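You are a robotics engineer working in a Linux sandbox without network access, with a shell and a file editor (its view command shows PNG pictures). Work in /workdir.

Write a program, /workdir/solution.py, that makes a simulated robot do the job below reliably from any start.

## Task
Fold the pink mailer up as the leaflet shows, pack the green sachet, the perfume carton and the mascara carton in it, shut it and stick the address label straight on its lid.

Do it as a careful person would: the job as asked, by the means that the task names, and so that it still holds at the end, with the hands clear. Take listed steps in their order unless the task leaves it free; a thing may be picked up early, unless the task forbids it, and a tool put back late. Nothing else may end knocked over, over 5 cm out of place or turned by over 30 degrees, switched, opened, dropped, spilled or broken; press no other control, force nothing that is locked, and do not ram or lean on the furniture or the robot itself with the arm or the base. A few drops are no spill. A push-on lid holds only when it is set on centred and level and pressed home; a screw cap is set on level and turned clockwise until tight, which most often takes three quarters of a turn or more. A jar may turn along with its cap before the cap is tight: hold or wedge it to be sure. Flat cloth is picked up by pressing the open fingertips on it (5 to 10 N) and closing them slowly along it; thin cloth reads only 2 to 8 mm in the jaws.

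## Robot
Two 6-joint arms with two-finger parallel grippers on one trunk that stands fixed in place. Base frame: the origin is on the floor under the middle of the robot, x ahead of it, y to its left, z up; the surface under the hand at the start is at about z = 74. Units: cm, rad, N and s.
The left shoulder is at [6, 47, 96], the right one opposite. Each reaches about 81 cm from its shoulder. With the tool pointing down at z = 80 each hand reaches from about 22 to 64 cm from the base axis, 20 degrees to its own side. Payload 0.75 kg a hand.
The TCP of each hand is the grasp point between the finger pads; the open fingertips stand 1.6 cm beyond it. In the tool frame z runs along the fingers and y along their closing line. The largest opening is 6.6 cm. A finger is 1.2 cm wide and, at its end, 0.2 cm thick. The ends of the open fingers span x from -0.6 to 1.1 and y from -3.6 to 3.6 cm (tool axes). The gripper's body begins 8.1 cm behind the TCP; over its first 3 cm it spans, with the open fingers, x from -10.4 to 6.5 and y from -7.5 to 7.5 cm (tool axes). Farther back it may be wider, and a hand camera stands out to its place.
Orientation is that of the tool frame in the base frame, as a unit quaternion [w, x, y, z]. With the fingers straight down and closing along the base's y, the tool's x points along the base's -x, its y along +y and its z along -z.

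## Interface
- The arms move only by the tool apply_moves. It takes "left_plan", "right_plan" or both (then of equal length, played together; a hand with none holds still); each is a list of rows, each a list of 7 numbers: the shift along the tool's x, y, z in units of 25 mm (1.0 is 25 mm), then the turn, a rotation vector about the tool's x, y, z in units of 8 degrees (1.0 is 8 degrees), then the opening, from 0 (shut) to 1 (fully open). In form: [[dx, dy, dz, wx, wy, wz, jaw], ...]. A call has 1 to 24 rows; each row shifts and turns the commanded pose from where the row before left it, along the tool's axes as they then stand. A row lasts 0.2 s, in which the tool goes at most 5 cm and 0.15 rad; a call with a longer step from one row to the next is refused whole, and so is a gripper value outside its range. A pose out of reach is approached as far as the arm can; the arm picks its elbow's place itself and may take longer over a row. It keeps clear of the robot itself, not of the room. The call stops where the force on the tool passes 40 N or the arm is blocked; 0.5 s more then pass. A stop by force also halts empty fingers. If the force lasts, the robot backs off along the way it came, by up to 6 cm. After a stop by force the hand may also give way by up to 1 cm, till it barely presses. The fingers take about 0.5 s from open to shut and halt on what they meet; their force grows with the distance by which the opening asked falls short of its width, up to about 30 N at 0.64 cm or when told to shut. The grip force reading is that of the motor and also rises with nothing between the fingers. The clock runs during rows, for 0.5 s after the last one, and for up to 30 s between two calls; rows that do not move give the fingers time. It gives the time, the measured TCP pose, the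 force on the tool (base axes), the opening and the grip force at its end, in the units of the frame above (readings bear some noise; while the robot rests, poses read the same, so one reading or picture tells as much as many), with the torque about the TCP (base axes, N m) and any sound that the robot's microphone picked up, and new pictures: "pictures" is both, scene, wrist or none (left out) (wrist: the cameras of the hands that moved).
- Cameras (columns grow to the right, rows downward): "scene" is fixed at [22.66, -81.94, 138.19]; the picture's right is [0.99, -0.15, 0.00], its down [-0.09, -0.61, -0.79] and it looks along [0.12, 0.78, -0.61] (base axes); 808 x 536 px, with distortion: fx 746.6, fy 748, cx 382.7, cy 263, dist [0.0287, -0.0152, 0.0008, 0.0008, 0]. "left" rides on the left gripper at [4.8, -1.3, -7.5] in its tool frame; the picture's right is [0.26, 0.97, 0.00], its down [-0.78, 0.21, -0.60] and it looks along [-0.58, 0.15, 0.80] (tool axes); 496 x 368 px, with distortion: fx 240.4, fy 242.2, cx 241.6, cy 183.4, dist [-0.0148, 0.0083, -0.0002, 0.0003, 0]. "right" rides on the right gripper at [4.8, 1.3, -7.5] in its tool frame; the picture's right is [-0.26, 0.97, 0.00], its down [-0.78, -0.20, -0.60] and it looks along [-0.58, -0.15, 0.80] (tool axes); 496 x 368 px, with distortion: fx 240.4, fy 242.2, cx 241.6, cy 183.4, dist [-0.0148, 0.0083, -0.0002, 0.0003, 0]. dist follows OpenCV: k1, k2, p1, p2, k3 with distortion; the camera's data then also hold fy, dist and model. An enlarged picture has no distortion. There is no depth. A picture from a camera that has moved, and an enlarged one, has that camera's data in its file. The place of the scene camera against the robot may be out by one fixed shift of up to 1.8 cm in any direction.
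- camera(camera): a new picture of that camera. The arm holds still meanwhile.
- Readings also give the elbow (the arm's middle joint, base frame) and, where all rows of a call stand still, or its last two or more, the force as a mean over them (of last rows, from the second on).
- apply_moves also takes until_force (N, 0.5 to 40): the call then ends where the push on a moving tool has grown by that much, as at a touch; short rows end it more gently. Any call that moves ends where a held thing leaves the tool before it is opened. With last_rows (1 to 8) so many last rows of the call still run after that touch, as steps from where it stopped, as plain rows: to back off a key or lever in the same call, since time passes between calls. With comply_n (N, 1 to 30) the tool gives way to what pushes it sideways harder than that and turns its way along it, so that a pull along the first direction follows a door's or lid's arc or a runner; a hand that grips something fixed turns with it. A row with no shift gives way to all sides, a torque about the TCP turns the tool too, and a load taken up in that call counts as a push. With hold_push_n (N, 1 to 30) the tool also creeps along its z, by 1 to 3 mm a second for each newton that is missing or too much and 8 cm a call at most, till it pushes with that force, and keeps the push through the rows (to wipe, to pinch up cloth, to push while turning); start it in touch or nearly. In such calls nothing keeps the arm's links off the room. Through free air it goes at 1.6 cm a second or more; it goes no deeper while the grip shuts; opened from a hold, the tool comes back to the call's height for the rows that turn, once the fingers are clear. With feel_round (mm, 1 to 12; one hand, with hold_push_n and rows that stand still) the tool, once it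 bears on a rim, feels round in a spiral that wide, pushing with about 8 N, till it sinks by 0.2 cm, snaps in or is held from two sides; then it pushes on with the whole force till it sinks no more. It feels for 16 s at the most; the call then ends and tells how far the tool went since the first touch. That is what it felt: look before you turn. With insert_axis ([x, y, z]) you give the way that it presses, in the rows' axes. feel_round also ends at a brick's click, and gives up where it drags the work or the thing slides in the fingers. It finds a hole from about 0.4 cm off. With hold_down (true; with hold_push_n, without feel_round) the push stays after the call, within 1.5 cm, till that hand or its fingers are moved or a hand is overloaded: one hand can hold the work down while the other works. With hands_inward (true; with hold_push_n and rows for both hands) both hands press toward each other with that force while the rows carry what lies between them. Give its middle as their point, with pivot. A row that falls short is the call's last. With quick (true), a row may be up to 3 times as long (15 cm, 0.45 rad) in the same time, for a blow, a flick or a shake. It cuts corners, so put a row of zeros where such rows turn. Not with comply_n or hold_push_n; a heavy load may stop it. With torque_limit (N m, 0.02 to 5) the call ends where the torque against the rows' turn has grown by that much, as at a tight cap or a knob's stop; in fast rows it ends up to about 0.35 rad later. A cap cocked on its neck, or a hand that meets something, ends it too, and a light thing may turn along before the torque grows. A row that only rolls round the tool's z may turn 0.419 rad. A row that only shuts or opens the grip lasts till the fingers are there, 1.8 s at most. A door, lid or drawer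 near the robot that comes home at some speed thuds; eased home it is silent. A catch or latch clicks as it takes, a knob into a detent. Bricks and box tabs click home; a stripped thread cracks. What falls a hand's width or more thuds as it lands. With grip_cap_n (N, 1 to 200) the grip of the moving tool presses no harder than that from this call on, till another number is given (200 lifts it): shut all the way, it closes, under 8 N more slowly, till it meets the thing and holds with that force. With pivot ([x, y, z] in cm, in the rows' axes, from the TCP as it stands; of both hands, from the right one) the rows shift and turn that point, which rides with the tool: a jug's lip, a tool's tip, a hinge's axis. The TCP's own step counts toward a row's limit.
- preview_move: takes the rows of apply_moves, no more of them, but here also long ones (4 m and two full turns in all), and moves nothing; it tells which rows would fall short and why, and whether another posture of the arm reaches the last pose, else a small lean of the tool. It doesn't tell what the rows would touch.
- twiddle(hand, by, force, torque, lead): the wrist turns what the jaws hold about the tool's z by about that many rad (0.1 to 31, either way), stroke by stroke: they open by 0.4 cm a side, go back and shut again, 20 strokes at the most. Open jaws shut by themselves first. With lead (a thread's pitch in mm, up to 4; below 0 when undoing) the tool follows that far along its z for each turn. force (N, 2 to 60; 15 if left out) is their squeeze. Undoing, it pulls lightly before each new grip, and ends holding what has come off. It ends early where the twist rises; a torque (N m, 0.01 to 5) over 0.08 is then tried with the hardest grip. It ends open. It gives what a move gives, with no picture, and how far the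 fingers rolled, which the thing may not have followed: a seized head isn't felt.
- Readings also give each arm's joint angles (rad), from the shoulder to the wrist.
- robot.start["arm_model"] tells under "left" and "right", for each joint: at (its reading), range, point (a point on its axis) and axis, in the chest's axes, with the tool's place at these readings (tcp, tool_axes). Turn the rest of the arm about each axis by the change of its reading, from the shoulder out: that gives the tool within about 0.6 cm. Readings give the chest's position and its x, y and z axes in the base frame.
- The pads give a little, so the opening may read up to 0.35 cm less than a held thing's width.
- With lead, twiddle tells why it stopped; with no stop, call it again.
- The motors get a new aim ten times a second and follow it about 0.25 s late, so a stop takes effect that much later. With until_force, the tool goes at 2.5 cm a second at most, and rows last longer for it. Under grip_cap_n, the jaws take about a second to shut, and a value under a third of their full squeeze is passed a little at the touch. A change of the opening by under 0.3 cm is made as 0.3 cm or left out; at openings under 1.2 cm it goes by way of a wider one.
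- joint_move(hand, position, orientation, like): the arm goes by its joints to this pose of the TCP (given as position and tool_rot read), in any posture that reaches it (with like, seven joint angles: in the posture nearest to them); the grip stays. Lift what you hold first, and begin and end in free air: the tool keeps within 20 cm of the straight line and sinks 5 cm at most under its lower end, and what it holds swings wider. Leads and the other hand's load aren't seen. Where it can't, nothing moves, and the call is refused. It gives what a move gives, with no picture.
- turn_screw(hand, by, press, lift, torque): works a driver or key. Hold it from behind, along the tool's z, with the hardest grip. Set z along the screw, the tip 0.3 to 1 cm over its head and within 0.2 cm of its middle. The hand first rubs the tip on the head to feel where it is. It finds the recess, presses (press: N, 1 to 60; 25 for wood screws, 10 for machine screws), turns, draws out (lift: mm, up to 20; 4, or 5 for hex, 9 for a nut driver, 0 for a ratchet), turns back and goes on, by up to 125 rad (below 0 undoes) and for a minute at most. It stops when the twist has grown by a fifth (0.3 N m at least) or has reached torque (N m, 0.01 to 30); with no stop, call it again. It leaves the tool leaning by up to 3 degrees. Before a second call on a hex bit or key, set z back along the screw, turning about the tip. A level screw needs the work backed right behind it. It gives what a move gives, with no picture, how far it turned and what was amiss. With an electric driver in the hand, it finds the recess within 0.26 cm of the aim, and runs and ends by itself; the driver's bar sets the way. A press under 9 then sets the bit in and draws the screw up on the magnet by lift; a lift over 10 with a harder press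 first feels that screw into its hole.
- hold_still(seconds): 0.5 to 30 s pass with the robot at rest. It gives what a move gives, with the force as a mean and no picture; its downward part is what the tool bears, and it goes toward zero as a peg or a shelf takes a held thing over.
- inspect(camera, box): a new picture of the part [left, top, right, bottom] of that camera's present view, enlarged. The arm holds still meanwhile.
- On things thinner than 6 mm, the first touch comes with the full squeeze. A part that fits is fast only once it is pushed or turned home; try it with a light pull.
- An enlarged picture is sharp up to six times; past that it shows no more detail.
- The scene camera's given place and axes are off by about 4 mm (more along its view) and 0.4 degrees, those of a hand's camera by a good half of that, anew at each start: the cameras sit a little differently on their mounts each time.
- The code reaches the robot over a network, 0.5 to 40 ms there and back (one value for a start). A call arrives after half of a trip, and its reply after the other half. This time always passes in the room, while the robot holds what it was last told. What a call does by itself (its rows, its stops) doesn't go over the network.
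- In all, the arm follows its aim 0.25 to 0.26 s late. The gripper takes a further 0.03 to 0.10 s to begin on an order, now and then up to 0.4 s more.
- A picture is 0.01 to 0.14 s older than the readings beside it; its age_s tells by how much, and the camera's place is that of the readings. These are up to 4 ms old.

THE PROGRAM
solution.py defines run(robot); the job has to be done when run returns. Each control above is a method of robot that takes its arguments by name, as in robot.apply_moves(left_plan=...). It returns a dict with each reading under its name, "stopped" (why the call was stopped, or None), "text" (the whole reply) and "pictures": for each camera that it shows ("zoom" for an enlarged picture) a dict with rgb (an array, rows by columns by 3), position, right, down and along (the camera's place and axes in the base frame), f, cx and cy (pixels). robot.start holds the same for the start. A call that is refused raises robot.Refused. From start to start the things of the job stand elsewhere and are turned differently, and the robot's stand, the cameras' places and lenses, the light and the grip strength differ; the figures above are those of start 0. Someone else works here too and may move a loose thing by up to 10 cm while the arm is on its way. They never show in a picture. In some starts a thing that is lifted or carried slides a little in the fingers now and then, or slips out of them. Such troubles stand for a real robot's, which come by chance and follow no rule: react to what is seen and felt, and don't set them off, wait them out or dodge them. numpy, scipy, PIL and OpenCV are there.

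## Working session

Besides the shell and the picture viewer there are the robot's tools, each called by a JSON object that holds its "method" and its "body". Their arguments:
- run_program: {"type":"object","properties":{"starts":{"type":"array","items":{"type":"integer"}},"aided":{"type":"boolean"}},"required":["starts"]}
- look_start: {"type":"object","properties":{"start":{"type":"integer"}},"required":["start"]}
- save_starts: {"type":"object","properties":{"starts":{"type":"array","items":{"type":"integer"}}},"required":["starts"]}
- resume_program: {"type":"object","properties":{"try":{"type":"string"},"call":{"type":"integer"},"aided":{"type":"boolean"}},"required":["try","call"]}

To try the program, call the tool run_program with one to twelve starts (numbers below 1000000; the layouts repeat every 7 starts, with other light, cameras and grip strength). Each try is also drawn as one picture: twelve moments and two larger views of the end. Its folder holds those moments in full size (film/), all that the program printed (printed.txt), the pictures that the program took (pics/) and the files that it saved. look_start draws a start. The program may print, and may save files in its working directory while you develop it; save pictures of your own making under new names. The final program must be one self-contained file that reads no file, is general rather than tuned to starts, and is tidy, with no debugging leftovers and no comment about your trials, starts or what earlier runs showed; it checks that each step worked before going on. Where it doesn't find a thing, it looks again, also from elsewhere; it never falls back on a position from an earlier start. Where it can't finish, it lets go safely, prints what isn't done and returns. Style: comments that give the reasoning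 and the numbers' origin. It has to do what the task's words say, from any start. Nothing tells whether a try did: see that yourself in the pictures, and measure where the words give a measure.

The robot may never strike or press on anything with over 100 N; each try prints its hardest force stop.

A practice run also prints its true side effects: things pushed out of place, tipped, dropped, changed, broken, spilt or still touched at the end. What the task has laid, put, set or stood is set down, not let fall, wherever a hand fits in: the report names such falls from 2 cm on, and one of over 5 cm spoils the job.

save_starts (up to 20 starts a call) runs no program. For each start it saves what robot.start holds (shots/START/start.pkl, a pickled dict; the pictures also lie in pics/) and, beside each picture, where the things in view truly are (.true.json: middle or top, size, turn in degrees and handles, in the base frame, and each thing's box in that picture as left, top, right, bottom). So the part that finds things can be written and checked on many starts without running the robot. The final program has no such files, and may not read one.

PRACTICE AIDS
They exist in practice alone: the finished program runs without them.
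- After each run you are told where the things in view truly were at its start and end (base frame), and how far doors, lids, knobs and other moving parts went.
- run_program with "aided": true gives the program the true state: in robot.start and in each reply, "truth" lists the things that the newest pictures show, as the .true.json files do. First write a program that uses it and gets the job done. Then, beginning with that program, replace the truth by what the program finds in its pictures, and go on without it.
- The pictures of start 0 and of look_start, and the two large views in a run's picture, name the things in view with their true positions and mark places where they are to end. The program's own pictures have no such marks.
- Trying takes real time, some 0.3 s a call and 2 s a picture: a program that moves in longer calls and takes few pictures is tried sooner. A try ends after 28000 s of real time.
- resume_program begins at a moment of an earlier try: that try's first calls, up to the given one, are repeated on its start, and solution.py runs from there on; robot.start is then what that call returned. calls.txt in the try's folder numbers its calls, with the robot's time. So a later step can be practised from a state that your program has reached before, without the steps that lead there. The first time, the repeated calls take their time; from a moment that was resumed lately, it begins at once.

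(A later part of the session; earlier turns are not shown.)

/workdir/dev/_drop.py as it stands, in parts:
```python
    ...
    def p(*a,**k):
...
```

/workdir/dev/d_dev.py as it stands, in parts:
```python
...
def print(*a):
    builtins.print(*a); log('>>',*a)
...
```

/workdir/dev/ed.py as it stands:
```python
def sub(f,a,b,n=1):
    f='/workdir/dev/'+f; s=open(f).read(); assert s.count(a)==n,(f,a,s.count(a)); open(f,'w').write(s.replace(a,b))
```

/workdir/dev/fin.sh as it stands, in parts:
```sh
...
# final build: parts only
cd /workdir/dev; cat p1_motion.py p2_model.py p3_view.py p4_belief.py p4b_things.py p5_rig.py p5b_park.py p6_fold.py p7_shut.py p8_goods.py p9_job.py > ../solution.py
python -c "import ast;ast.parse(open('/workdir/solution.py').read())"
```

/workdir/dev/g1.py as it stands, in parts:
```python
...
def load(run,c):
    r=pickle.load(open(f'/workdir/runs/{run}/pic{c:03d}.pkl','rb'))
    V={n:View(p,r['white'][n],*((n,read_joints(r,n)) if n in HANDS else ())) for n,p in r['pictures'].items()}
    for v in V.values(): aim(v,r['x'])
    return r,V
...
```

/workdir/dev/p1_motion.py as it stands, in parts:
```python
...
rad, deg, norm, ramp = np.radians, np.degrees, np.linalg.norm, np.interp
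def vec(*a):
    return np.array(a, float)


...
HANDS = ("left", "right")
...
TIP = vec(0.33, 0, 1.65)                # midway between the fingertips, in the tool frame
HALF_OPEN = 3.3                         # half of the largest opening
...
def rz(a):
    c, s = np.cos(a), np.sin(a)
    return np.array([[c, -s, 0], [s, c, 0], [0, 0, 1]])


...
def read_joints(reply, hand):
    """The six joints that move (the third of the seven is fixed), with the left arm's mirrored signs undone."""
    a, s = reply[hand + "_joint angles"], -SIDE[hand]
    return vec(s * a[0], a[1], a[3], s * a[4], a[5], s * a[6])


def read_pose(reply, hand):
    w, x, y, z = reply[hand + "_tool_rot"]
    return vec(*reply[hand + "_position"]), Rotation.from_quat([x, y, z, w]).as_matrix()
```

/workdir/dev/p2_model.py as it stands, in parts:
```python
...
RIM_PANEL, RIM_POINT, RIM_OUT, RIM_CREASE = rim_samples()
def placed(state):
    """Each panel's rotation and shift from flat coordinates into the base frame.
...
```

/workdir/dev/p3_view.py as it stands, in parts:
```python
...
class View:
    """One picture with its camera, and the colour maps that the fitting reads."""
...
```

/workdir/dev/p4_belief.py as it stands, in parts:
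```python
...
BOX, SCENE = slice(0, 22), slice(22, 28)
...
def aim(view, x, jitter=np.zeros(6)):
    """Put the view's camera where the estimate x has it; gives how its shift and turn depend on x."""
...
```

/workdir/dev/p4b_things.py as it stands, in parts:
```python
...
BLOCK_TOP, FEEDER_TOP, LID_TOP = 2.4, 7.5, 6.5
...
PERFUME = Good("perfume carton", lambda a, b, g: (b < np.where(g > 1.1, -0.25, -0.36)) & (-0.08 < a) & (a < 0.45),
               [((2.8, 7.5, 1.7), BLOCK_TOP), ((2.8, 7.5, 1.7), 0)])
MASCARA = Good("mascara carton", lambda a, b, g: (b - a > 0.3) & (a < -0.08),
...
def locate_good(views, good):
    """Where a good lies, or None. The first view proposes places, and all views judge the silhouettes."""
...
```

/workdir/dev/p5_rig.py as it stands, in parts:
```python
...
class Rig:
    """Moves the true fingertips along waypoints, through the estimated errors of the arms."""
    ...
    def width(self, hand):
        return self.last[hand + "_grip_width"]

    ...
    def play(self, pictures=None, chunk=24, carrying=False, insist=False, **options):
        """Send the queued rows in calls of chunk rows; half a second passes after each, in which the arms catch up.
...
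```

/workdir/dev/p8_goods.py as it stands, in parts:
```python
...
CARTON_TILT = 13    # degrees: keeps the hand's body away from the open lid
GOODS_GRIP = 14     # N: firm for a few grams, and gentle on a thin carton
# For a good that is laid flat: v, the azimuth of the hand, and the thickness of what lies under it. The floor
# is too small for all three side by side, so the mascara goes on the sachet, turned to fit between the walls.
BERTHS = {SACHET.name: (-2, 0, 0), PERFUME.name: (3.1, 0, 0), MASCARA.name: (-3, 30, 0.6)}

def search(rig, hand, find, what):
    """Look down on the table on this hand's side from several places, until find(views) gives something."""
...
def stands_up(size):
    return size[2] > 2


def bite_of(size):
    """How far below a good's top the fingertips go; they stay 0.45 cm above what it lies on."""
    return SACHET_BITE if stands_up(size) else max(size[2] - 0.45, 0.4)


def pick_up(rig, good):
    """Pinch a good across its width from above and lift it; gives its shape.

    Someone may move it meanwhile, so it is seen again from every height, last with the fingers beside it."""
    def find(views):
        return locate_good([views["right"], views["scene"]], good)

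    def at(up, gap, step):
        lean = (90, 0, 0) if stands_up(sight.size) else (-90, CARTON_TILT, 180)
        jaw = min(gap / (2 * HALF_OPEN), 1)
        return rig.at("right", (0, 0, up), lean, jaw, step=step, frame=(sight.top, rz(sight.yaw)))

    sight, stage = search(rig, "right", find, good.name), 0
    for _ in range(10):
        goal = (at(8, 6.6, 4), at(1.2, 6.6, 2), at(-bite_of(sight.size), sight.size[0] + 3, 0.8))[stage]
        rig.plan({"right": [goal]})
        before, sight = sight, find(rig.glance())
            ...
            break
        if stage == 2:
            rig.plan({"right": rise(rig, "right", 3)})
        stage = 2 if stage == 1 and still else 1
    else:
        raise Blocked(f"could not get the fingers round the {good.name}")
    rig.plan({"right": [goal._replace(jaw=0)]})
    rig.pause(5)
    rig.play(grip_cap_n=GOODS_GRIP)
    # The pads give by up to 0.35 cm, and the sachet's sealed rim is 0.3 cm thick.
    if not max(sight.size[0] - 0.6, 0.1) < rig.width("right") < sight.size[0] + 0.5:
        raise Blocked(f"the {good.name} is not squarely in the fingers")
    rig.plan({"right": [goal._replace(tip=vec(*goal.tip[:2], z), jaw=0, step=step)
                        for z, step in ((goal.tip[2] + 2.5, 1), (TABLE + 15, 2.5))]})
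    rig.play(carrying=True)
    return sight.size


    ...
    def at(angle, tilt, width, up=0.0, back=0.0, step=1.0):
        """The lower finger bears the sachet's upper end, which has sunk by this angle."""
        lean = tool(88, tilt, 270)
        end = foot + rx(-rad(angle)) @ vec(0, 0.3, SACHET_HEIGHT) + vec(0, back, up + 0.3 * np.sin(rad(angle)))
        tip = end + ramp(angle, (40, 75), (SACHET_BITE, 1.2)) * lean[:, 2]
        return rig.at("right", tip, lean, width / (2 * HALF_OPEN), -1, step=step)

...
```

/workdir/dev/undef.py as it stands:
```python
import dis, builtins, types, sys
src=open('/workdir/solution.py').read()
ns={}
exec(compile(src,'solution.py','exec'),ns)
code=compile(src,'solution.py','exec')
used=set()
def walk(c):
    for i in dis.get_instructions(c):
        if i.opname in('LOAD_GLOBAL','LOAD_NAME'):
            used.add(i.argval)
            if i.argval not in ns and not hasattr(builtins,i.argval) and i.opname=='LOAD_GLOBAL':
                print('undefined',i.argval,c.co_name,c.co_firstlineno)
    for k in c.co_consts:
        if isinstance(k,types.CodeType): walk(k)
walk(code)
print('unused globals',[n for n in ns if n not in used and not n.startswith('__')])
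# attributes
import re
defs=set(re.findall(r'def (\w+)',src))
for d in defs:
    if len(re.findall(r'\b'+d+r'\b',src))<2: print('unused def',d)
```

```bash
cd /workdir/dev; python - <<'EOF'
import json,glob
for f in sorted(glob.glob('/workdir/shots/2/pics/*scene.true.json')):
    d=json.load(open(f)); d=d if isinstance(d,list) else d['things']
    for t in d:
        if any(k in t['name'] for k in('sachet','carton','block')): print({k:v for k,v in t.items() if k!='box'})
EOF
ls ../runs/075_start220/pic*.pkl | tail -60 | xargs -n1 basename | tr '\n' ' '; cat pk.py; sed -n 1,145p p7_shut.py | grep -n "bring_to\|^def "
```

```text
{'name': 'green sachet', 'centre': [46.6, -34.2, 78.4], 'size': [6.0, 0.6, 8.0], 'yaw': -90.0, 'tilt': 0, 'foot_top_z': [74.4, 82.4]}
{'name': 'perfume carton', 'centre': [39.1, -34.2, 77.2], 'size': [7.5, 2.8, 1.7], 'yaw': -87.0, 'tilt': 0, 'foot_top_z': [76.4, 78.1]}
{'name': 'mascara carton', 'centre': [31.6, -34.2, 77.2], 'size': [9.0, 2.0, 1.7], 'yaw': -81.0, 'tilt': 0, 'foot_top_z': [76.4, 78.1]}
pic181.pkl pic182.pkl pic183.pkl pic188.pkl pic189.pkl pic190.pkl pic191.pkl pic192.pkl pic193.pkl pic194.pkl pic195.pkl pic198.pkl pic199.pkl pic200.pkl pic201.pkl pic202.pkl pic203.pkl pic204.pkl pic205.pkl pic206.pkl pic208.pkl pic209.pkl pic210.pkl pic211.pkl pic212.pkl pic214.pkl pic216.pkl pic217.pkl pic219.pkl pic221.pkl pic222.pkl pic223.pkl pic224.pkl pic225.pkl pic227.pkl pic228.pkl pic229.pkl pic231.pkl pic232.pkl pic233.pkl pic234.pkl pic236.pkl pic237.pkl pic239.pkl pic241.pkl pic242.pkl pic243.pkl pic244.pkl pic245.pkl pic249.pkl pic253.pkl pic254.pkl pic255.pkl pic258.pkl pic264.pkl pic270.pkl pic276.pkl pic285.pkl pic298.pkl pic299.pkl # pk.py run/start cam calls... -> montage m.png
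import sys,pickle,numpy as np,cv2
d='/workdir/runs/'+sys.argv[1]; cam=sys.argv[2]
ims=[]
for c in sys.argv[3:]:
    r=pickle.load(open(f'{d}/pic{int(c):03d}.pkl','rb')); im=np.ascontiguousarray(r['pictures'][cam]['rgb'][...,::-1])
    cv2.putText(im,c,(5,20),0,.7,(0,0,255),2); ims.append(im)
n=3 if cam!='scene' else 2
while len(ims)%n: ims.append(ims[0]*0)
cv2.imwrite('m.png',np.vstack([np.hstack(ims[i:i+n]) for i in range(0,len(ims),n)]))
9:def flap_way(rig, hand, folds, angle, jaw, beyond=0.0, step=1.5):
15:def grip_flap(rig, hand):
26:def crease_flap(rig, hand):
42:def wing_way(rig, hand, folds, angle, width, clear=0.0, force=0.0, step=1.2):
49:def squeeze_wing(rig, hand):
68:def crease_lid(rig):
97:def crease_top(rig):
105:def shut_lid(rig, hand):
```

```bash
cd /workdir/dev; python - <<'EOF'
from ed import sub
sub('p4b_things.py','''               [((2.8, 7.5, 1.7), BLOCK_TOP), ((2.8, 7.5, 1.7), 0)])''','''               [((2.8, 7.5, 1.7), BLOCK_TOP), ((2.8, 7.5, 1.7), 0), ((1.7, 7.5, 2.8), 0)])''')
sub('p8_goods.py','''    return size[2] > 2
''','''    return size[2] > 4
''')
sub('p8_goods.py','''GOODS_GRIP = 14     # N: firm for a few grams, and gentle on a thin carton
''','''GOODS_GRIP = 14     # N: firm for a few grams, and gentle on a thin carton
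EDGE_GRIP = 5       # N: for a sachet that lies flat and has to be taken by its edges
BRACKET = vec(-9, 0, -11.7)     # middle of the 5 cm camera that stands out furthest from the hand, in the tool frame
''')
sub('p8_goods.py','''def pick_up(rig, good):''','''def bracket_gap(rig, way):
    """How far the middle of the outer camera is from the nearest rim of the mailer at this waypoint."""
    R, t = placed(rig.belief.x[BOX])
    rims = np.einsum("nij,nj->ni", R[RIM_PANEL], RIM_POINT) + t[RIM_PANEL]
    return norm(rims - way.tip - way.R @ (BRACKET - TIP), axis=1).min()


def pick_up(rig, good):''')
sub('p8_goods.py','''    def at(up, gap, step):
        lean = (90, 0, 0) if stands_up(sight.size) else (-90, CARTON_TILT, 180)
        jaw = min(gap / (2 * HALF_OPEN), 1)
        return rig.at("right", (0, 0, up), lean, jaw, step=step, frame=(sight.top, rz(sight.yaw)))

    sight, stage = search(rig, "right", find, good.name), 0
    for _ in range(10):
        goal = (at(8, 6.6, 4), at(1.2, 6.6, 2), at(-bite_of(sight.size), sight.size[0] + 3, 0.8))[stage]
''','''    def at(yaw, up, gap=6.6, step=4.0):
        lean = (90, 0, 0) if stands_up(sight.size) else (-90, CARTON_TILT, 180)
        jaw = min(gap / (2 * HALF_OPEN), 1)
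        return rig.at("right", (0, 0, up), lean, jaw, step=step, frame=(sight.top, rz(yaw)))

    def turn_from(yaw):
        """The hand can face a good in two ways. It takes the nearer, unless a camera would then strike the open lid."""
        turn = (sight.yaw - yaw + np.pi / 2) % np.pi - np.pi / 2
        near, other = (bracket_gap(rig, at(yaw + turn + half, 0)) for half in (0, np.pi))
        return turn + np.pi * (near < min(other, 4))

    sight, stage, yaw = search(rig, "right", find, good.name), 0, 0.0
    for _ in range(10):
        turn = turn_from(yaw)
        yaw, stage = yaw + turn, stage if abs(turn) < 1 else 0      # a wide turn is made high up
        goal = (at(yaw, 8), at(yaw, 1.2, step=2), at(yaw, -bite_of(sight.size), sight.size[0] + 3, 0.8))[stage]
''')
sub('p8_goods.py','''    rig.play(grip_cap_n=GOODS_GRIP)
    # The pads give by up to 0.35 cm, and the sachet's sealed rim is 0.3 cm thick.
    if not max(sight.size[0] - 0.6, 0.1) < rig.width("right") < sight.size[0] + 0.5:''','''    rig.play(grip_cap_n=GOODS_GRIP if sight.size[2] > 1 else EDGE_GRIP)
    # The pads give by up to 0.35 cm, the goods by up to a fifth, and the sachet's sealed rim is 0.3 cm thick.
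    if not 0.8 * sight.size[0] - 0.3 < rig.width("right") < sight.size[0] + 0.5:''')
EOF
cat > _g.py <<'EOF'
import sys,glob,pickle,json,time
for f in ('p1_motion','p2_model','p3_view','p4_belief','p4b_things','p5_rig','p5b_park','p6_fold','p7_shut','p8_goods','p9_job'): exec(open(f+'.py').read())
class R: pass
for d in sys.argv[1:]:
  for f in sorted(glob.glob(f'/workdir/runs/{d}/pic*.pkl')):
    r=pickle.load(open(f,'rb'))
    if not r['where'].startswith(('search','pick_up')) or 'right' not in r['pictures']: continue
    T=[t for t in r['truth'] if t['name']=='perfume carton']
    if not T or T[0]['centre'][1]>-14: continue
    t=T[0]; p=read_pose(r,'right')[0]
    if norm(p[:2]-t['centre'][:2])>3.5 and not r['where'].startswith('search'): continue
    V={n:View(pic,r['white'][n],*((n,read_joints(r,n)) if n in HANDS else ())) for n,pic in r['pictures'].items()}
    for v in V.values(): aim(v,r['x'])
    s=locate_good([V['right'],V['scene']],PERFUME)
    rig=R(); rig.belief=R(); rig.belief.x=r['x']; rig.frame=lambda:None
    g=[round(bracket_gap(rig,Rig.at(rig,'right',(0,0,0),(-90,13,180),1,frame=(s.top,rz(s.yaw+h)))),1) for h in(0,np.pi)] if s else 0
    print(d[-3:],f[-7:-4],r['where'][:6],'z%.0f'%(p[2]-74),t['tilt'],t['centre'][2],None if s is None else ((s.top[:2]-t['centre'][:2]).round(1),round(s.top[2],1),s.size[0],round((deg(s.yaw)-t['yaw'])%180-90)),g)
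EOF
python _g.py 075_start220 | head -14; python _g.py 075_start22{1,2,3,4,5,6,7} | awk '{k=$1" "$3" "$4; if(!(k in s)){s[k]=1; print}}' | head -60
```

```text
220 169 search z28 0 77.2 (array([-0.4, -0. ]), np.float64(78.1), 2.8, 0) [np.float64(6.5), np.float64(29.2)]
220 192 search z28 90 75.4 (array([-0.5,  0.5]), np.float64(76.8), 1.7, -2) [np.float64(9.1), np.float64(15.2)]
220 193 pick_u z11 90 75.4 (array([-0.3,  0.1]), np.float64(76.8), 1.7, -1) [np.float64(9.4), np.float64(15.7)]
220 194 pick_u z4 90 75.4 (array([-0.2, -0. ]), np.float64(76.8), 1.7, 0) [np.float64(9.3), np.float64(16.0)]
220 195 pick_u z2 90 75.4 (array([-0.2, -0.1]), np.float64(76.8), 1.7, 0) [np.float64(9.3), np.float64(16.1)]
220 202 search z28 90 75.4 (array([-0.2,  0.7]), np.float64(76.8), 1.7, -1) [np.float64(8.1), np.float64(14.2)]
220 203 pick_u z11 90 75.4 (array([-0.2,  0.1]), np.float64(76.8), 1.7, -2) [np.float64(8.8), np.float64(14.4)]
220 204 pick_u z5 90 75.4 (array([-0.4, -0. ]), np.float64(76.8), 1.7, 2) [np.float64(7.9), np.float64(15.2)]
220 205 pick_u z5 90 75.4 (array([-0.2,  0. ]), np.float64(76.8), 1.7, 0) [np.float64(8.4), np.float64(14.8)]
220 206 pick_u z2 90 75.4 (array([-0.2,  0.1]), np.float64(76.8), 1.7, -1) [np.float64(8.4), np.float64(14.6)]
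220 208 pick_u z5 90 75.4 (array([-0.4,  0.1]), np.float64(76.8), 1.7, 1) [np.float64(8.1), np.float64(14.9)]
220 209 pick_u z5 90 75.4 (array([-0.2,  0.1]), np.float64(76.8), 1.7, 0) [np.float64(8.4), np.float64(14.7)]
220 210 pick_u z5 90 75.4 (array([-0.4,  0. ]), np.float64(76.8), 1.7, 2) [np.float64(7.9), np.float64(15.2)]
220 211 pick_u z5 90 75.4 (array([-0.2,  0.1]), np.float64(76.8), 1.7, 0) [np.float64(8.4), np.float64(14.7)]
221 178 search z28 0 77.2 (array([-0.6,  0.3]), np.float64(78.1), 2.8, 0) [np.float64(9.4), np.float64(31.2)]
222 173 search z28 0 77.2 (array([-0.2,  0. ]), np.float64(78.1), 2.8, 0) [np.float64(6.2), np.float64(30.0)]
222 174 pick_u z14 0 77.2 (array([-0.2,  0.1]), np.float64(78.1), 2.8, 0) [np.float64(6.2), np.float64(29.9)]
222 175 pick_u z7 0 77.2 (array([-0.3,  0.1]), np.float64(78.1), 2.8, 0) [np.float64(6.2), np.float64(29.9)]
222 176 pick_u z5 0 77.2 (array([-0.3,  0.2]), np.float64(78.1), 2.8, 0) [np.float64(6.2), np.float64(29.8)]
223 162 search z28 0 77.2 (array([-0.1, -0.1]), np.float64(78.1), 2.8, 1) [np.float64(9.0), np.float64(30.5)]
223 185 pick_u z14 0 77.2 (array([-0.1, -0.3]), np.float64(78.1), 2.8, 0) [np.float64(8.9), np.float64(30.6)]
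223 186 pick_u z7 0 77.2 (array([-0.2, -0.3]), np.float64(78.1), 2.8, 1) [np.float64(9.1), np.float64(30.5)]
223 187 pick_u z5 0 77.2 (array([-0.2, -0.3]), np.float64(78.1), 2.8, 0) [np.float64(9.0), np.float64(30.6)]
224 195 search z28 0 77.2 (array([ 0., -0.]), np.float64(78.1), 2.8, -1) [np.float64(10.3), np.float64(33.4)]
224 196 search z26 0 77.2 None 0
224 220 pick_u z11 0 74.8 (array([-0.1, -0. ]), np.float64(75.7), 2.8, 0) [np.float64(11.7), np.float64(17.2)]
224 221 pick_u z5 0 74.8 (array([-0.2, -0. ]), np.float64(75.7), 2.8, 0) [np.float64(11.8), np.float64(17.1)]
224 222 pick_u z2 0 74.8 (array([-0.1,  0. ]), np.float64(75.7), 2.8, -2) [np.float64(11.4), np.float64(17.4)]
225 171 search z28 0 77.2 (array([0.4, 0. ]), np.float64(78.1), 2.8, 1) [np.float64(5.4), np.float64(29.4)]
226 185 search z28 0 77.2 (array([0.8, 0.3]), np.float64(78.1), 2.8, 0) [np.float64(7.5), np.float64(31.3)]
226 186 pick_u z14 0 77.2 (array([0.8, 0.4]), np.float64(78.1), 2.8, 0) [np.float64(7.4), np.float64(31.1)]
226 187 pick_u z7 0 77.2 (array([0.7, 0.5]), np.float64(78.1), 2.8, 0) [np.float64(7.3), np.float64(31.0)]
226 188 pick_u z5 0 77.2 (array([0.7, 0.6]), np.float64(78.1), 2.8, 1) [np.float64(7.4), np.float64(31.0)]
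227 156 search z28 0 77.2 (array([-0. ,  0.3]), np.float64(78.1), 2.8, 0) [np.float64(7.3), np.float64(30.1)]
227 179 pick_u z14 0 77.2 (array([-0. ,  0.3]), np.float64(78.1), 2.8, 0) [np.float64(6.6), np.float64(29.6)]
227 180 pick_u z7 0 77.2 (array([-0.1,  0.3]), np.float64(78.1), 2.8, 0) [np.float64(6.5), np.float64(29.6)]
227 181 pick_u z4 0 77.2 (array([-0.2,  0.3]), np.float64(78.1), 2.8, 0) [np.float64(6.5), np.float64(29.6)]
```

```bash
cd /workdir/dev; cat fin.sh; cat chk.sh; ./chk.sh 2 5 7 2>&1 | tail -30; ./fin.sh; python undef.py; awk 'length>130' ../solution.py | head; wc ../solution.py
```

```text
#!/bin/bash
# final build: parts only
cd /workdir/dev; cat p1_motion.py p2_model.py p3_view.py p4_belief.py p4b_things.py p5_rig.py p5b_park.py p6_fold.py p7_shut.py p8_goods.py p9_job.py > ../solution.py
python -c "import ast;ast.parse(open('/workdir/solution.py').read())"
#!/bin/bash
# chk.sh layout firstjob lastjob
cd /workdir/dev; python sim.py "$@" 2>&1 | sed -E 's/ \[[lr] fin-[A-Za-z]{1,4} (0\.[0-9]|-0\.[0-4])@[0-9]+\]//g' | grep -v 'rows [0-9]*$' | cut -c1-300
== 0 find the blank t 12
== 1 raise the front and back walls t 157
== 2 fold the ears in t 249
== 3 lock the right side wall t 338
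== 4 lock the left side wall t 444
pick_up:65<pack rows 4 [r fin-sachet 0.5@3]
pick_up:81<pack rows 6 [r fin-sachet 0.5@0]
lay_sachet:110<pack rows 14 [r cube-Lid 0.4@8] [r cube-Flap 0.3@8]
lay_sachet:115<pack rows 17 [r cube-Lid 0.3@14]
is_packed:77<pack_good rows 21 [r rail-Flap 0.8@12] [r cube-Lid 0.3@0] [r cube-Flap 0.4@4]
== 5 pack the green sachet t 483
pick_up:65<pack rows 4 [r fin-cartons 0.4@3] [r fin-sachet 0.6@3]
pick_up:81<pack rows 6 [r fin-cartons 0.4@0]
== 6 pack the perfume carton t 518
pick_up:65<pack rows 4 [r fin-cartons 0.5@3]
pick_up:81<pack rows 6 [r fin-cartons 0.4@2]
lay_flat:130<pack rows 13 [r cube-Lid 0.7@10]
lay_flat:134<pack rows 8 [r cube-Lid 0.7@2]
== 7 pack the mascara carton t 555
unused globals ['run']
  2198  15262 110092 ../solution.py
```

```bash
cd /workdir/dev; cat p8_goods*; 
```

```text
# ---------------------------------------------------------------- Packing

SACHET_HEIGHT, SACHET_BITE = 8.0, 1.5   # it stands in a slot of the block, and is taken by its upper rim
CARTON_TILT = 13    # degrees: keeps the hand's body away from the open lid
GOODS_GRIP = 14     # N: firm for a few grams, and gentle on a thin carton
EDGE_GRIP = 5       # N: for a sachet that lies flat and has to be taken by its edges
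BRACKET = vec(-9, 0, -11.7)     # middle of the 5 cm camera that stands out furthest from the hand, in the tool frame
# For a good that is laid flat: v, the azimuth of the hand, and the thickness of what lies under it. The floor
# is too small for all three side by side, so the mascara goes on the sachet, turned to fit between the walls.
BERTHS = {SACHET.name: (-2, 0, 0), PERFUME.name: (3.1, 0, 0), MASCARA.name: (-3, 30, 0.6)}


def search(rig, hand, find, what):
    """Look down on the table on this hand's side from several places, until find(views) gives something."""
    for x, y, z in ((38.5, 36, 26), (46, 42, 24), (31, 42, 24), (38, 26, 26), (40, 52, 24)):
        rig.plan({hand: [rig.at(hand, (x, y, z), (90, -12, 0), 1, frame=(TABLE * UP, np.eye(3)))]})
        found = find(rig.glance())
        if found is not None:
            return found
    raise Blocked(f"the {what} is not to be seen")


def stands_up(size):
    return size[2] > 4


def bite_of(size):
    """How far below a good's top the fingertips go; they stay 0.45 cm above what it lies on."""
    return SACHET_BITE if stands_up(size) else max(size[2] - 0.45, 0.4)


def bracket_gap(rig, way):
    """How far the middle of the outer camera is from the nearest rim of the mailer at this waypoint."""
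    R, t = placed(rig.belief.x[BOX])
    rims = np.einsum("nij,nj->ni", R[RIM_PANEL], RIM_POINT) + t[RIM_PANEL]
    return norm(rims - way.tip - way.R @ (BRACKET - TIP), axis=1).min()


def pick_up(rig, good):
    """Pinch a good across its width from above and lift it; gives its shape.

    Someone may move it meanwhile, so it is seen again from every height, last with the fingers beside it."""
    def find(views):
        return locate_good([views["right"], views["scene"]], good)

    def at(yaw, up, gap=6.6, step=4.0):
        lean = (90, 0, 0) if stands_up(sight.size) else (-90, CARTON_TILT, 180)
        jaw = min(gap / (2 * HALF_OPEN), 1)
        return rig.at("right", (0, 0, up), lean, jaw, step=step, frame=(sight.top, rz(yaw)))

    def turn_from(yaw):
        """The hand can face a good in two ways. It takes the nearer, unless a camera would then strike the open lid."""
        turn = (sight.yaw - yaw + np.pi / 2) % np.pi - np.pi / 2
        near, other = (bracket_gap(rig, at(yaw + turn + half, 0)) for half in (0, np.pi))
        return turn + np.pi * (near < min(other, 4))

    sight, stage, yaw = search(rig, "right", find, good.name), 0, 0.0
    for _ in range(10):
        turn = turn_from(yaw)
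        yaw, stage = yaw + turn, stage if abs(turn) < 1 else 0      # a wide turn is made high up
        goal = (at(yaw, 8), at(yaw, 1.2, step=2), at(yaw, -bite_of(sight.size), sight.size[0] + 3, 0.8))[stage]
        rig.plan({"right": [goal]})
        before, sight = sight, find(rig.glance())
        if sight is None and stage == 0:
            raise Blocked(f"lost sight of the {good.name}")
        sight = sight or before     # close up, the fingers may hide it
        # The jaws leave 1.5 cm on either side; half of that may be used up.
        still = norm(sight.top - before.top) < 0.7 and abs(np.sin(sight.yaw - before.yaw)) < 0.2
        arrived = rig.pose("right")[0][2] < goal.tip[2] + 0.6
        if stage == 2 and still and arrived:
            break
        if stage == 2:
            rig.plan({"right": rise(rig, "right", 3)})
        stage = 2 if stage == 1 and still else 1
    else:
        raise Blocked(f"could not get the fingers round the {good.name}")
    rig.plan({"right": [goal._replace(jaw=0)]})
    rig.pause(5)
    rig.play(grip_cap_n=GOODS_GRIP if sight.size[2] > 1 else EDGE_GRIP)
    # The pads give by up to 0.35 cm, the goods by up to a fifth, and the sachet's sealed rim is 0.3 cm thick.
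    if not 0.8 * sight.size[0] - 0.3 < rig.width("right") < sight.size[0] + 0.5:
        raise Blocked(f"the {good.name} is not squarely in the fingers")
    rig.plan({"right": [goal._replace(tip=vec(*goal.tip[:2], z), jaw=0, step=step)
                        for z, step in ((goal.tip[2] + 2.5, 1), (TABLE + 15, 2.5))]})
    rig.play(carrying=True)
    return sight.size


def lay_sachet(rig):
    """The hand cannot lie down in the box. So it stands the sachet's foot by the left wall, leaning, and the lower
    finger lets its top down to 2 cm above the floor while the other opens out of the way."""
    foot = vec(-0.7, -6.6, 2 * HALF)

    def at(angle, tilt, width, up=0.0, back=0.0, step=1.0):
        """The lower finger bears the sachet's upper end, which has sunk by this angle."""
        lean = tool(88, tilt, 270)
        end = foot + rx(-rad(angle)) @ vec(0, 0.3, SACHET_HEIGHT) + vec(0, back, up + 0.3 * np.sin(rad(angle)))
        tip = end + ramp(angle, (40, 75), (SACHET_BITE, 1.2)) * lean[:, 2]
        return rig.at("right", tip, lean, width / (2 * HALF_OPEN), -1, step=step)

    def held(tilt, *place):
        return at(tilt, tilt, 0.6, *place)._replace(jaw=0)

    rig.plan({"right": [held(10, 8.5, 19, 3.5)]})
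    rig.look(carrying=True)
    rig.plan({"right": [held(10, 8.5, 8, 3.5), held(20, 8.5, 2.5, 3), held(33, 2, 0.5, 2), held(33)]})
    rig.pause(1)
    rig.play(carrying=True)
    rig.plan({"right": [at(36, 33, 2.4)]})
    rig.pause(2)
    rig.plan({"right": [at(50, 28, 4), at(62, 22, 5), at(70, 17, 5.5), at(76, 15, 5.5), at(76, 15, 5.5, -0.2, 1.9, 0.4)]})
    rig.pause(2)
    rig.play(grip_cap_n=200)
    rig.plan({"right": [at(76, 10, 4.5, 2, 1.2), at(76, 10, 4.5, 10, 1.2, 2.5)]})


def lay_flat(rig, size, v, azimuth, under):
    """Look at the box once more from beside it, set the good down with a light push, and open just enough."""
    def at(up, gap=0.0, down=0.0, step=1.0, out=0.0):
        place = 0.4 - 0.1 * out, v + out, 2 * HALF + under + size[2] - bite_of(size) + up
        jaw = min(gap / (2 * HALF_OPEN), 1)
        return rig.at("right", place, (azimuth, CARTON_TILT, 180), jaw, push=(0, 0, -down), step=step)

    rig.plan({"right": [at(10, step=3.5, out=15)]})
    rig.look(carrying=True)
    rig.plan({"right": [at(8.5, step=3.5), at(1.5, step=2), at(0, down=2, step=0.6)]})
    rig.pause(1)
    rig.play(carrying=True)
    rig.plan({"right": [at(0, size[0] + 0.9)]})
    rig.pause(2)
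    rig.plan({"right": [at(2, size[0] + 0.9), at(11, size[0] + 0.9, step=3)]})
    rig.play(grip_cap_n=200)


def pack(rig, good):
    """A good that is still in the fingers after a stop is lifted and tried again, and never let fall."""
    size = pick_up(rig, good)
    for _ in range(2):
        try:
            return lay_sachet(rig) if stands_up(size) else lay_flat(rig, size, *BERTHS[good.name])
        except Blocked:
            if rig.jaw["right"] > 0 or rig.width("right") < 0.1:
                raise
            rig.plan({"right": rise(rig, "right", max(TABLE + 15 - rig.way["right"].tip[2], 1))})
            rig.play(carrying=True)
    rig.plan({"right": [rig.at("right", (0, 17, z), (90, 0, 0), 0, step=step) for z, step in ((15, 3), (0.6, 1))]})
    rig.play(until_force=6)
    raise Blocked(f"the {good.name} would not go in and was set down beside the box")


def is_packed(rig, good):
    """Whether the hand's camera, from one of two places over the box, sees 3 cm^2 of the good's colour inside it."""
    for place, lean in (((-3, 6, 15), (90, 0, 0)), ((-2.5, 0, 15), (20, 13, 180))):
        rig.plan({"right": [rig.at("right", (-3, 16, 15), lean, 1), rig.at("right", place, lean, 1)]})
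        view = rig.glance()["right"]
        origin, axes = rig.frame()
        floor = origin + np.array(list(product(np.arange(-5, 5.1, 0.25), np.arange(-7.5, 7.6, 0.25), [1.2]))) @ axes.T
        pixel = view.project(floor)[0]
        seen = (view.sample(pixel[None], good_evidence(view, good))[0] > 0.5) & view.inside(pixel)
        if seen.sum() * 0.25 ** 2 > 3:
            return True
    return False


def pack_good(rig, good):
    """A good that slips out of the fingers is looked for again, in the box first and then on the table."""
    for _ in range(4):
        try:
            pack(rig, good)
        except Blocked as stop:
            print(f"trouble with the {good.name}: {stop}")
            withdraw(rig, blocked=True)
        packed = is_packed(rig, good)
        withdraw(rig)
        if packed:
            return
    raise Unfinished(f"packing the {good.name}")


# ---------------------------------------------------------------- The label

LABEL_PLACE = (0.1, -1.8)       # u, v of its middle in the leaflet's view from above; its long side runs front to back


def label_lean(slope):
    """One finger above the label and one below. They point along it from its free end, sloping down, and from
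    the side, because the stand is in the way straight behind it."""
    return ry(rad(slope)) @ tool(54, 90, 90)


def holds_label(rig):
    """Paper reads as no opening at all, but it raises the motor's force by 10 to 35 % over that of empty jaws."""
    return rig.last["left_gripper_force"] > 1.04 * rig.empty_grip


def clears_stand(rig, hand, way):
    """The robot keeps 1.5 cm from its stand, going by its motors' readings; the true pose has to clear it too."""
    poses = (way.tip - way.R @ TIP, way.R), chain(hand, rig.motor_angles(hand, way.tip, way.R))[:2]
    return min(stand_gap(*pose) for pose in poses) > 1.9


def take_label(rig):
    """Pinch the end that stands out over the feeder, and peel the label up and back over itself.

    The fingers slope as little as the stand allows. The lower one goes under the free end and bends it up
    to that slope as the jaws close, so that the tips end 1.5 cm from the feeder's edge."""
    def find(views):
        return locate_label(views["left"], rig.fingers)

    def at(ahead, up, slope, width=0.0, finger=0, step=1.5):
        return rig.at("left", (ahead, 0, up), label_lean(slope), width / (2 * HALF_OPEN), finger, step=step, frame=edge)

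    x, y, yaw = search(rig, "left", find, "address label")
    rig.plan({"left": [rig.at("left", (1, 3, FEEDER_TOP + 10), (90, -8, 0), 1, frame=(vec(x, y, TABLE), rz(yaw)))]})
    closer = find(rig.glance())
    x, y, yaw = (x, y, yaw) if closer is None else closer
    edge = vec(x, y, TABLE + FEEDER_TOP) - rz(yaw)[:, 0] * (LABEL_LENGTH / 2 - LABEL_OVERHANG), rz(yaw)
    slope = next((slope for slope in (44, 52) if clears_stand(rig, "left", at(-4.2, -1.8, slope, 6.6, 1))), 60)
    below, (ahead, _, up) = ramp(slope, (44, 60), (1.8, 1.3)), ry(rad(slope)) @ vec(-1.38, 0, -0.7)
    rig.plan({"left": [at(-4.2, 7, slope, 6.6, 1, 4), at(-4.2, -below, slope, 6.6, 1, 2)]})
    rig.play()
    # Once a finger has touched the glue, backing off would tear the label away with it: from here on, insist.
    rig.plan({"left": [at(-3.1, -below, slope, 5, 1)] + [at(ahead, up, slope, width) for width in (3.5, 2, 1, 0)]})
    rig.pause(3)
    rig.play(insist=True)
    if not holds_label(rig):
        raise Blocked("the fingers missed the label")
    peel = (-0.8, 2, 45), (0.7, 4.5, 50), (2.2, 7.5, 55)
    rig.plan({"left": [at(ahead, up, max(slope, steep), step=1) for ahead, up, steep in peel] + [at(2.2, 11, 45, step=1)]})
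    rig.play(insist=True)


def stick_label(rig):
    """The label hangs from the left hand at 45 degrees, in line with the lid. Its far end lands first and the right
    hand pins it, so that the left can pull its finger off the glue. Then the right presses it down all over."""
    u, v = LABEL_PLACE
    far = u + LABEL_LENGTH / 2

    def held(behind, up, width=0.0, back=0.0, step=1.0):
        """The left fingertips, so far behind and above the place of the label's far end."""
        lean = label_lean(45)
        place = vec(far - behind, v, LID_TOP + up) - back * lean[:, 2]
        return rig.at("left", place, lean, width / (2 * HALF_OPEN), step=step)

    def dab(third, across, up, force=0.0, step=1.5):
        """The right fingertips, over a third of the label counted from its far end."""
        place = far - (third + 0.5) * LABEL_LENGTH / 3, across - v, LID_TOP + up
        return rig.at("right", place, (100, 35, 90), 0, push=(0, 0, -force), step=step)

    take_label(rig)
    rig.plan({"left": [held(4.7, 11, step=3), held(4.7, 8.5, step=2)]})
    rig.look(insist=True)
    rig.plan({"left": [held(4.7, 6.8), held(4.7, 5.4), held(5.7, 4), held(6.4, 2.5)], "right": [dab(-0.1, 14, 8, step=4)]})
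    rig.play(insist=True)
    rig.plan({"right": [dab(-0.1, 3, 6, step=4), dab(-0.1, 0, 1.5), dab(-0.1, 0, 0, 7, 0.5)]})
    rig.pause(2)
    rig.play(insist=True)
    rig.plan({"left": [held(6.4, 2.7, 1.4)]})
    rig.pause(3)
    rig.plan({"left": [held(behind, up, 1.4, step=0.6) for behind, up in ((7.8, 2.3), (9.5, 2), (10.5, 3))]})
    rig.play(chunk=4, insist=True)
    rig.plan({"left": [held(6, 7, 1.4, 12, 3)]})
    for third, across in product((0, 1, 2), (-1.7, 1.7)):
        rig.plan({"right": rise(rig, "right", 1.2)[:1] + [dab(third, across, 1.2, step=2), dab(third, across, 0, 7, 0.6)]})
        rig.pause(2)
    rig.plan({"right": [dab(2, 1.7, 2), dab(2, 3, 9, step=3)]})
    rig.play(insist=True)


def label_on_lid(rig):
    """The label's u, v and turn on the lid as the parked hands' cameras see it, or None."""
    views = [view for view in rig.views().values() if view.hand]
    maps = [(np.where(view.pink, -1, 1) * (view.tone.max(2) > 0.5)).astype(np.float32) for view in views]
    origin, axes = rig.frame()
    start = vec(*(origin + axes @ (*LABEL_PLACE, 0))[:2], rig.belief.x[2])
    share, pose = fit_label(views, maps, LID_TOP, rectangle(-5, 5, 5), start)
    return vec(*((vec(*pose[:2], TABLE) - origin) @ axes)[:2], deg(pose[2] - start[2])) if share > 0.3 else None
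```

{"method": "run_program", "body": {"starts": [301,302,303,304,305,306,307,308,309,310], "aided": false}}

```text
start 301: the program ran to its end; ended at 338 s after 112 calls; force stops 1, the hardest at 40 N; side effects: none; picture: runs/076_start301/film.png
truly, at the start (base frame, cm): pink mailer middle [34.6, -5.7, 74.1], turned -59.0 degrees; green sachet middle [45.7, -35.1, 78.4], turned -89.0 degrees; pink mailer inside top [35.0, -5.5, 74.3], turned -59.0 degrees; perfume carton middle [38.2, -35.3, 77.2], turned -86.0 degrees; mascara carton middle [30.7, -35.4, 77.2], turned -80.0 degrees; address label middle [35.7, 37.3, 81.5], turned -73.0 degrees; sample block middle [37.7, -35.3, 75.2], turned -89.0 degrees; pink mailer right inner wall middle [44.6, -22.3, 74.1], turned to 0.0 degrees (shut 90.0, open 0.0); pink mailer right wall top middle [42.9, -19.4, 74.1], turned to 0.0 degrees (shut 90.0, open 0.0); pink mailer right front ear middle [33.1, -20.0, 74.1], turned to -0.0 degrees (shut 90.0, open 0.0); pink mailer left outer wall middle [28.2, 5.1, 74.1], turned to -0.0 degrees (shut 90.0, open 0.0); pink mailer right outer wall middle [41.1, -16.4, 74.1], turned to -0.0 degrees (shut 90.0, open 0.0); pink mailer left front ear middle [21.3, -0.3, 74.1], turned to -0.0 degrees (shut 90.0, open 0.0); pink mailer left wall top middle [26.4, 8.0, 74.1], turned to 0.0 degrees (shut 90.0, open 0.0); pink mailer front wall middle [27.1, -10.2, 74.1], turned to 0.0 degrees (shut 90.0, open 0.0); pink mailer left back ear middle [36.2, 8.6, 74.1], turned to 0.0 degrees (shut 90.0, open 0.0)
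truly, at the end (base frame, cm): pink mailer middle [39.0, 1.1, 74.1], turned -94.0 degrees; green sachet middle [45.7, -35.1, 78.4], turned -89.0 degrees; pink mailer inside top [39.4, 1.1, 74.3], turned -94.0 degrees; perfume carton middle [38.2, -35.3, 77.2], turned -86.0 degrees; mascara carton middle [30.7, -35.4, 77.2], turned -80.0 degrees; address label middle [35.7, 37.3, 81.5], turned -73.0 degrees; pink mailer left lid wing middle [47.4, 11.0, 85.8], turned to 15.6 degrees (shut 90.0, open 0.0); pink mailer right lid wing middle [46.5, -10.0, 85.7], turned to -0.5 degrees (shut 90.0, open 0.0); pink mailer left inner wall middle [40.3, 20.5, 74.2], turned to -0.1 degrees (shut 90.0, open 0.0); pink mailer right inner wall middle [37.6, -18.2, 74.2], turned to 0.0 degrees (shut 90.0, open 0.0); pink mailer left wall top middle [40.1, 17.1, 74.2], turned to 0.4 degrees (shut 90.0, open 0.0); pink mailer right wall top middle [37.8, -14.8, 74.2], turned to 0.3 degrees (shut 90.0, open 0.0); pink mailer left front ear middle [36.2, 10.2, 77.3], turned to 93.7 degrees (shut 90.0, open 0.0); label feeder middle [39.6, 38.5, 77.7], turned -73.0 degrees; pink mailer left back ear middle [43.5, 9.9, 77.7], turned to 87.1 degrees (shut 90.0, open 0.0); pink mailer left outer wall middle [39.8, 13.6, 74.2], turned to 0.0 degrees (shut 90.0, open 0.0)
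truly, parts that move: pink mailer right inner wall turns from 90 (shut) to 0 (open) degrees: 0 at the start, -0.1 to 0 on the way, 0 at the end; pink mailer right wall top turns from 90 (shut) to 0 (open) degrees: 0 at the start, 0 to 0.7 on the way, 0.3 at the end; pink mailer right front ear turns from 90 (shut) to 0 (open) degrees: -0 at the start, -27.9 to 158.8 on the way, 91.4 at the end; pink mailer left outer wall turns from 90 (shut) to 0 (open) degrees: -0 at the start, -0 to 5.1 on the way, 0 at the end; pink mailer right outer wall turns from 90 (shut) to 0 (open) degrees: -0 at the start, -0.1 to 0.3 on the way, 0.2 at the end; pink mailer left front ear turns from 90 (shut) to 0 (open) degrees: -0 at the start, -27.9 to 162.4 on the way, 93.7 at the end; pink mailer left wall top turns from 90 (shut) to 0 (open) degrees: 0 at the start, 0 to 1.1 on the way, 0.4 at the end; pink mailer front wall turns from 90 (shut) to 0 (open) degrees: 0 at the start, 0 to 146.9 on the way, 86.1 at the end
done: find the blank
prying the front panel again: stopped in row 5 (right hand): the force on the tool passed its limit at 40 N (the readings are from after the stop); the commanded pose is now the measured one
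done: raise the front and back walls
gave up: setting the walls upright
not done: fold the ears in; lock the right side wall; lock the left side wall; pack the green sachet; pack the perfume carton; pack the mascara carton; shut the mailer; stick the label on

start 302: the program ran to its end; ended at 728 s after 259 calls; force stops 0; side effects: none; picture: runs/076_start302/film.png
truly, at the start (base frame, cm): pink mailer middle [35.1, -4.4, 74.1], turned -60.0 degrees; green sachet middle [48.2, -32.6, 78.4], turned -91.0 degrees; pink mailer inside top [35.4, -4.2, 74.3], turned -60.0 degrees; perfume carton middle [40.7, -32.4, 77.2], turned -89.0 degrees; mascara carton middle [33.2, -32.2, 77.2], turned -83.0 degrees; address label middle [39.2, 38.8, 81.5], turned -110.0 degrees; pink mailer right front ear middle [33.2, -18.7, 74.1], turned to -0.0 degrees (shut 90.0, open 0.0); pink mailer left outer wall middle [28.8, 6.4, 74.1], turned to -0.0 degrees (shut 90.0, open 0.0); pink mailer left front ear middle [21.8, 1.3, 74.1], turned to -0.0 degrees (shut 90.0, open 0.0); sample block middle [40.2, -32.4, 75.2], turned -91.0 degrees; pink mailer left wall top middle [27.1, 9.5, 74.1], turned to 0.0 degrees (shut 90.0, open 0.0); pink mailer right wall top middle [43.0, -18.3, 74.1], turned to 0.0 degrees (shut 90.0, open 0.0); pink mailer right outer wall middle [41.3, -15.2, 74.1], turned to -0.0 degrees (shut 90.0, open 0.0); pink mailer right inner wall middle [44.7, -21.2, 74.1], turned to 0.0 degrees (shut 90.0, open 0.0); pink mailer front wall middle [27.4, -8.8, 74.1], turned to 0.0 degrees (shut 90.0, open 0.0); pink mailer left inner wall middle [25.4, 12.4, 74.1], turned to 0.0 degrees (shut 90.0, open 0.0)
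truly, at the end (base frame, cm): address label middle [35.9, 2.0, 80.4], turned -105.0 degrees; pink mailer left wall top middle [38.6, 12.2, 80.5], turned to 82.1 degrees (shut 90.0, open 0.0); pink mailer right wall top middle [33.5, -5.1, 80.5], turned to 82.6 degrees (shut 90.0, open 0.0); label feeder middle [43.0, 37.4, 77.7], turned -110.0 degrees; pink mailer left outer wall middle [38.7, 12.5, 77.3], turned to 89.6 degrees (shut 90.0, open 0.0); pink mailer left inner wall middle [38.5, 11.9, 77.4], turned to 97.1 degrees (shut 90.0, open 0.0); pink mailer left lid wing middle [38.3, 10.9, 78.0], turned to 102.6 degrees (shut 90.0, open 0.0); pink mailer right outer wall middle [33.4, -5.4, 77.3], turned to 89.6 degrees (shut 90.0, open 0.0); pink mailer right inner wall middle [33.6, -4.7, 77.4], turned to 96.6 degrees (shut 90.0, open 0.0); pink mailer right lid wing middle [34.0, -3.8, 78.0], turned to 103.1 degrees (shut 90.0, open 0.0); pink mailer lid middle [36.1, 3.6, 80.2], turned to 91.5 degrees (shut 90.0, open 0.0); sample block middle [40.0, -32.4, 75.2], turned -91.0 degrees; pink mailer front wall middle [30.6, 5.2, 77.3], turned to 89.4 degrees (shut 90.0, open 0.0); pink mailer back wall middle [41.4, 2.0, 77.3], turned to 90.9 degrees (shut 90.0, open 0.0)
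truly, parts that move: pink mailer right front ear turns from 90 (shut) to 0 (open) degrees: -0 at the start, -27.9 to 157.2 on the way, 89.5 at the end; pink mailer left outer wall turns from 90 (shut) to 0 (open) degrees: -0 at the start, -0.1 to 90.4 on the way, 89.6 at the end; pink mailer left front ear turns from 90 (shut) to 0 (open) degrees: -0 at the start, -27.9 to 159.5 on the way, 89.5 at the end; pink mailer left wall top turns from 90 (shut) to 0 (open) degrees: 0 at the start, -0.2 to 92.5 on the way, 82.1 at the end; pink mailer right wall top turns from 90 (shut) to 0 (open) degrees: 0 at the start, -1.6 to 95.2 on the way, 82.6 at the end; pink mailer right outer wall turns from 90 (shut) to 0 (open) degrees: -0 at the start, -0 to 90.5 on the way, 89.6 at the end; pink mailer right inner wall turns from 90 (shut) to 0 (open) degrees: 0 at the start, 0 to 109.1 on the way, 96.6 at the end; pink mailer front wall turns from 90 (shut) to 0 (open) degrees: 0 at the start, 0 to 147.1 on the way, 89.4 at the end
done: find the blank
done: raise the front and back walls
done: fold the ears in
done: lock the right side wall
done: lock the left side wall
done: pack the green sachet
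done: pack the perfume carton
done: pack the mascara carton
done: shut the mailer
the label lies at u, v = 0.3, -1.6 cm on the lid, turned by 2 degrees
done: stick the label on

start 303: the program ran to its end; ended at 723 s after 253 calls; force stops 0; side effects: none; picture: runs/076_start303/film.png
truly, at the start (base frame, cm): pink mailer middle [37.0, -1.5, 74.1], turned -85.0 degrees; green sachet middle [46.6, -34.2, 78.4], turned -90.0 degrees; pink mailer inside top [37.4, -1.5, 74.3], turned -85.0 degrees; perfume carton middle [39.1, -34.2, 77.2], turned -87.0 degrees; mascara carton middle [31.6, -34.2, 77.2], turned -81.0 degrees; address label middle [38.8, 37.5, 81.5], turned -105.0 degrees; sample block middle [38.6, -34.2, 75.2], turned -90.0 degrees; pink mailer left front ear middle [27.3, 9.2, 74.1], turned to -0.0 degrees (shut 90.0, open 0.0); pink mailer right inner wall middle [38.7, -20.9, 74.1], turned to 0.0 degrees (shut 90.0, open 0.0); pink mailer front wall middle [28.2, -2.3, 74.1], turned to 0.0 degrees (shut 90.0, open 0.0); pink mailer left outer wall middle [35.8, 10.9, 74.1], turned to -0.0 degrees (shut 90.0, open 0.0); pink mailer right wall top middle [38.4, -17.4, 74.1], turned to 0.0 degrees (shut 90.0, open 0.0); pink mailer left wall top middle [35.5, 14.4, 74.1], turned to 0.0 degrees (shut 90.0, open 0.0); pink mailer left inner wall middle [35.2, 17.8, 74.1], turned to 0.0 degrees (shut 90.0, open 0.0); pink mailer right outer wall middle [38.1, -14.0, 74.1], turned to -0.0 degrees (shut 90.0, open 0.0); pink mailer left back ear middle [44.6, 10.7, 74.1], turned to 0.0 degrees (shut 90.0, open 0.0)
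truly, at the end (base frame, cm): address label middle [37.0, 1.9, 80.4], turned -104.0 degrees; pink mailer left wall top middle [38.9, 12.2, 80.5], turned to 81.9 degrees (shut 90.0, open 0.0); label feeder middle [42.7, 36.4, 77.7], turned -105.0 degrees; pink mailer right wall top middle [34.0, -5.2, 80.5], turned to 83.7 degrees (shut 90.0, open 0.0); pink mailer left outer wall middle [39.0, 12.5, 77.3], turned to 89.6 degrees (shut 90.0, open 0.0); pink mailer left inner wall middle [38.8, 11.8, 77.4], turned to 97.4 degrees (shut 90.0, open 0.0); pink mailer left lid wing middle [38.6, 10.9, 78.0], turned to 102.8 degrees (shut 90.0, open 0.0); pink mailer right outer wall middle [33.9, -5.5, 77.3], turned to 89.6 degrees (shut 90.0, open 0.0); pink mailer right inner wall middle [34.1, -4.8, 77.4], turned to 95.6 degrees (shut 90.0, open 0.0); pink mailer right lid wing middle [34.5, -3.9, 78.0], turned to 103.1 degrees (shut 90.0, open 0.0); pink mailer lid middle [36.5, 3.5, 80.2], turned to 91.5 degrees (shut 90.0, open 0.0); sample block middle [38.5, -34.2, 75.2], turned -90.0 degrees; pink mailer front wall middle [31.0, 5.0, 77.3], turned to 89.4 degrees (shut 90.0, open 0.0); pink mailer tuck flap middle [31.3, 4.9, 77.2], turned to 88.1 degrees (shut 90.0, open 0.0); pink mailer back wall middle [41.8, 2.0, 77.3], turned to 90.9 degrees (shut 90.0, open 0.0); mailer leaflet middle [78.4, 11.8, 87.3], turned -94.0 degrees
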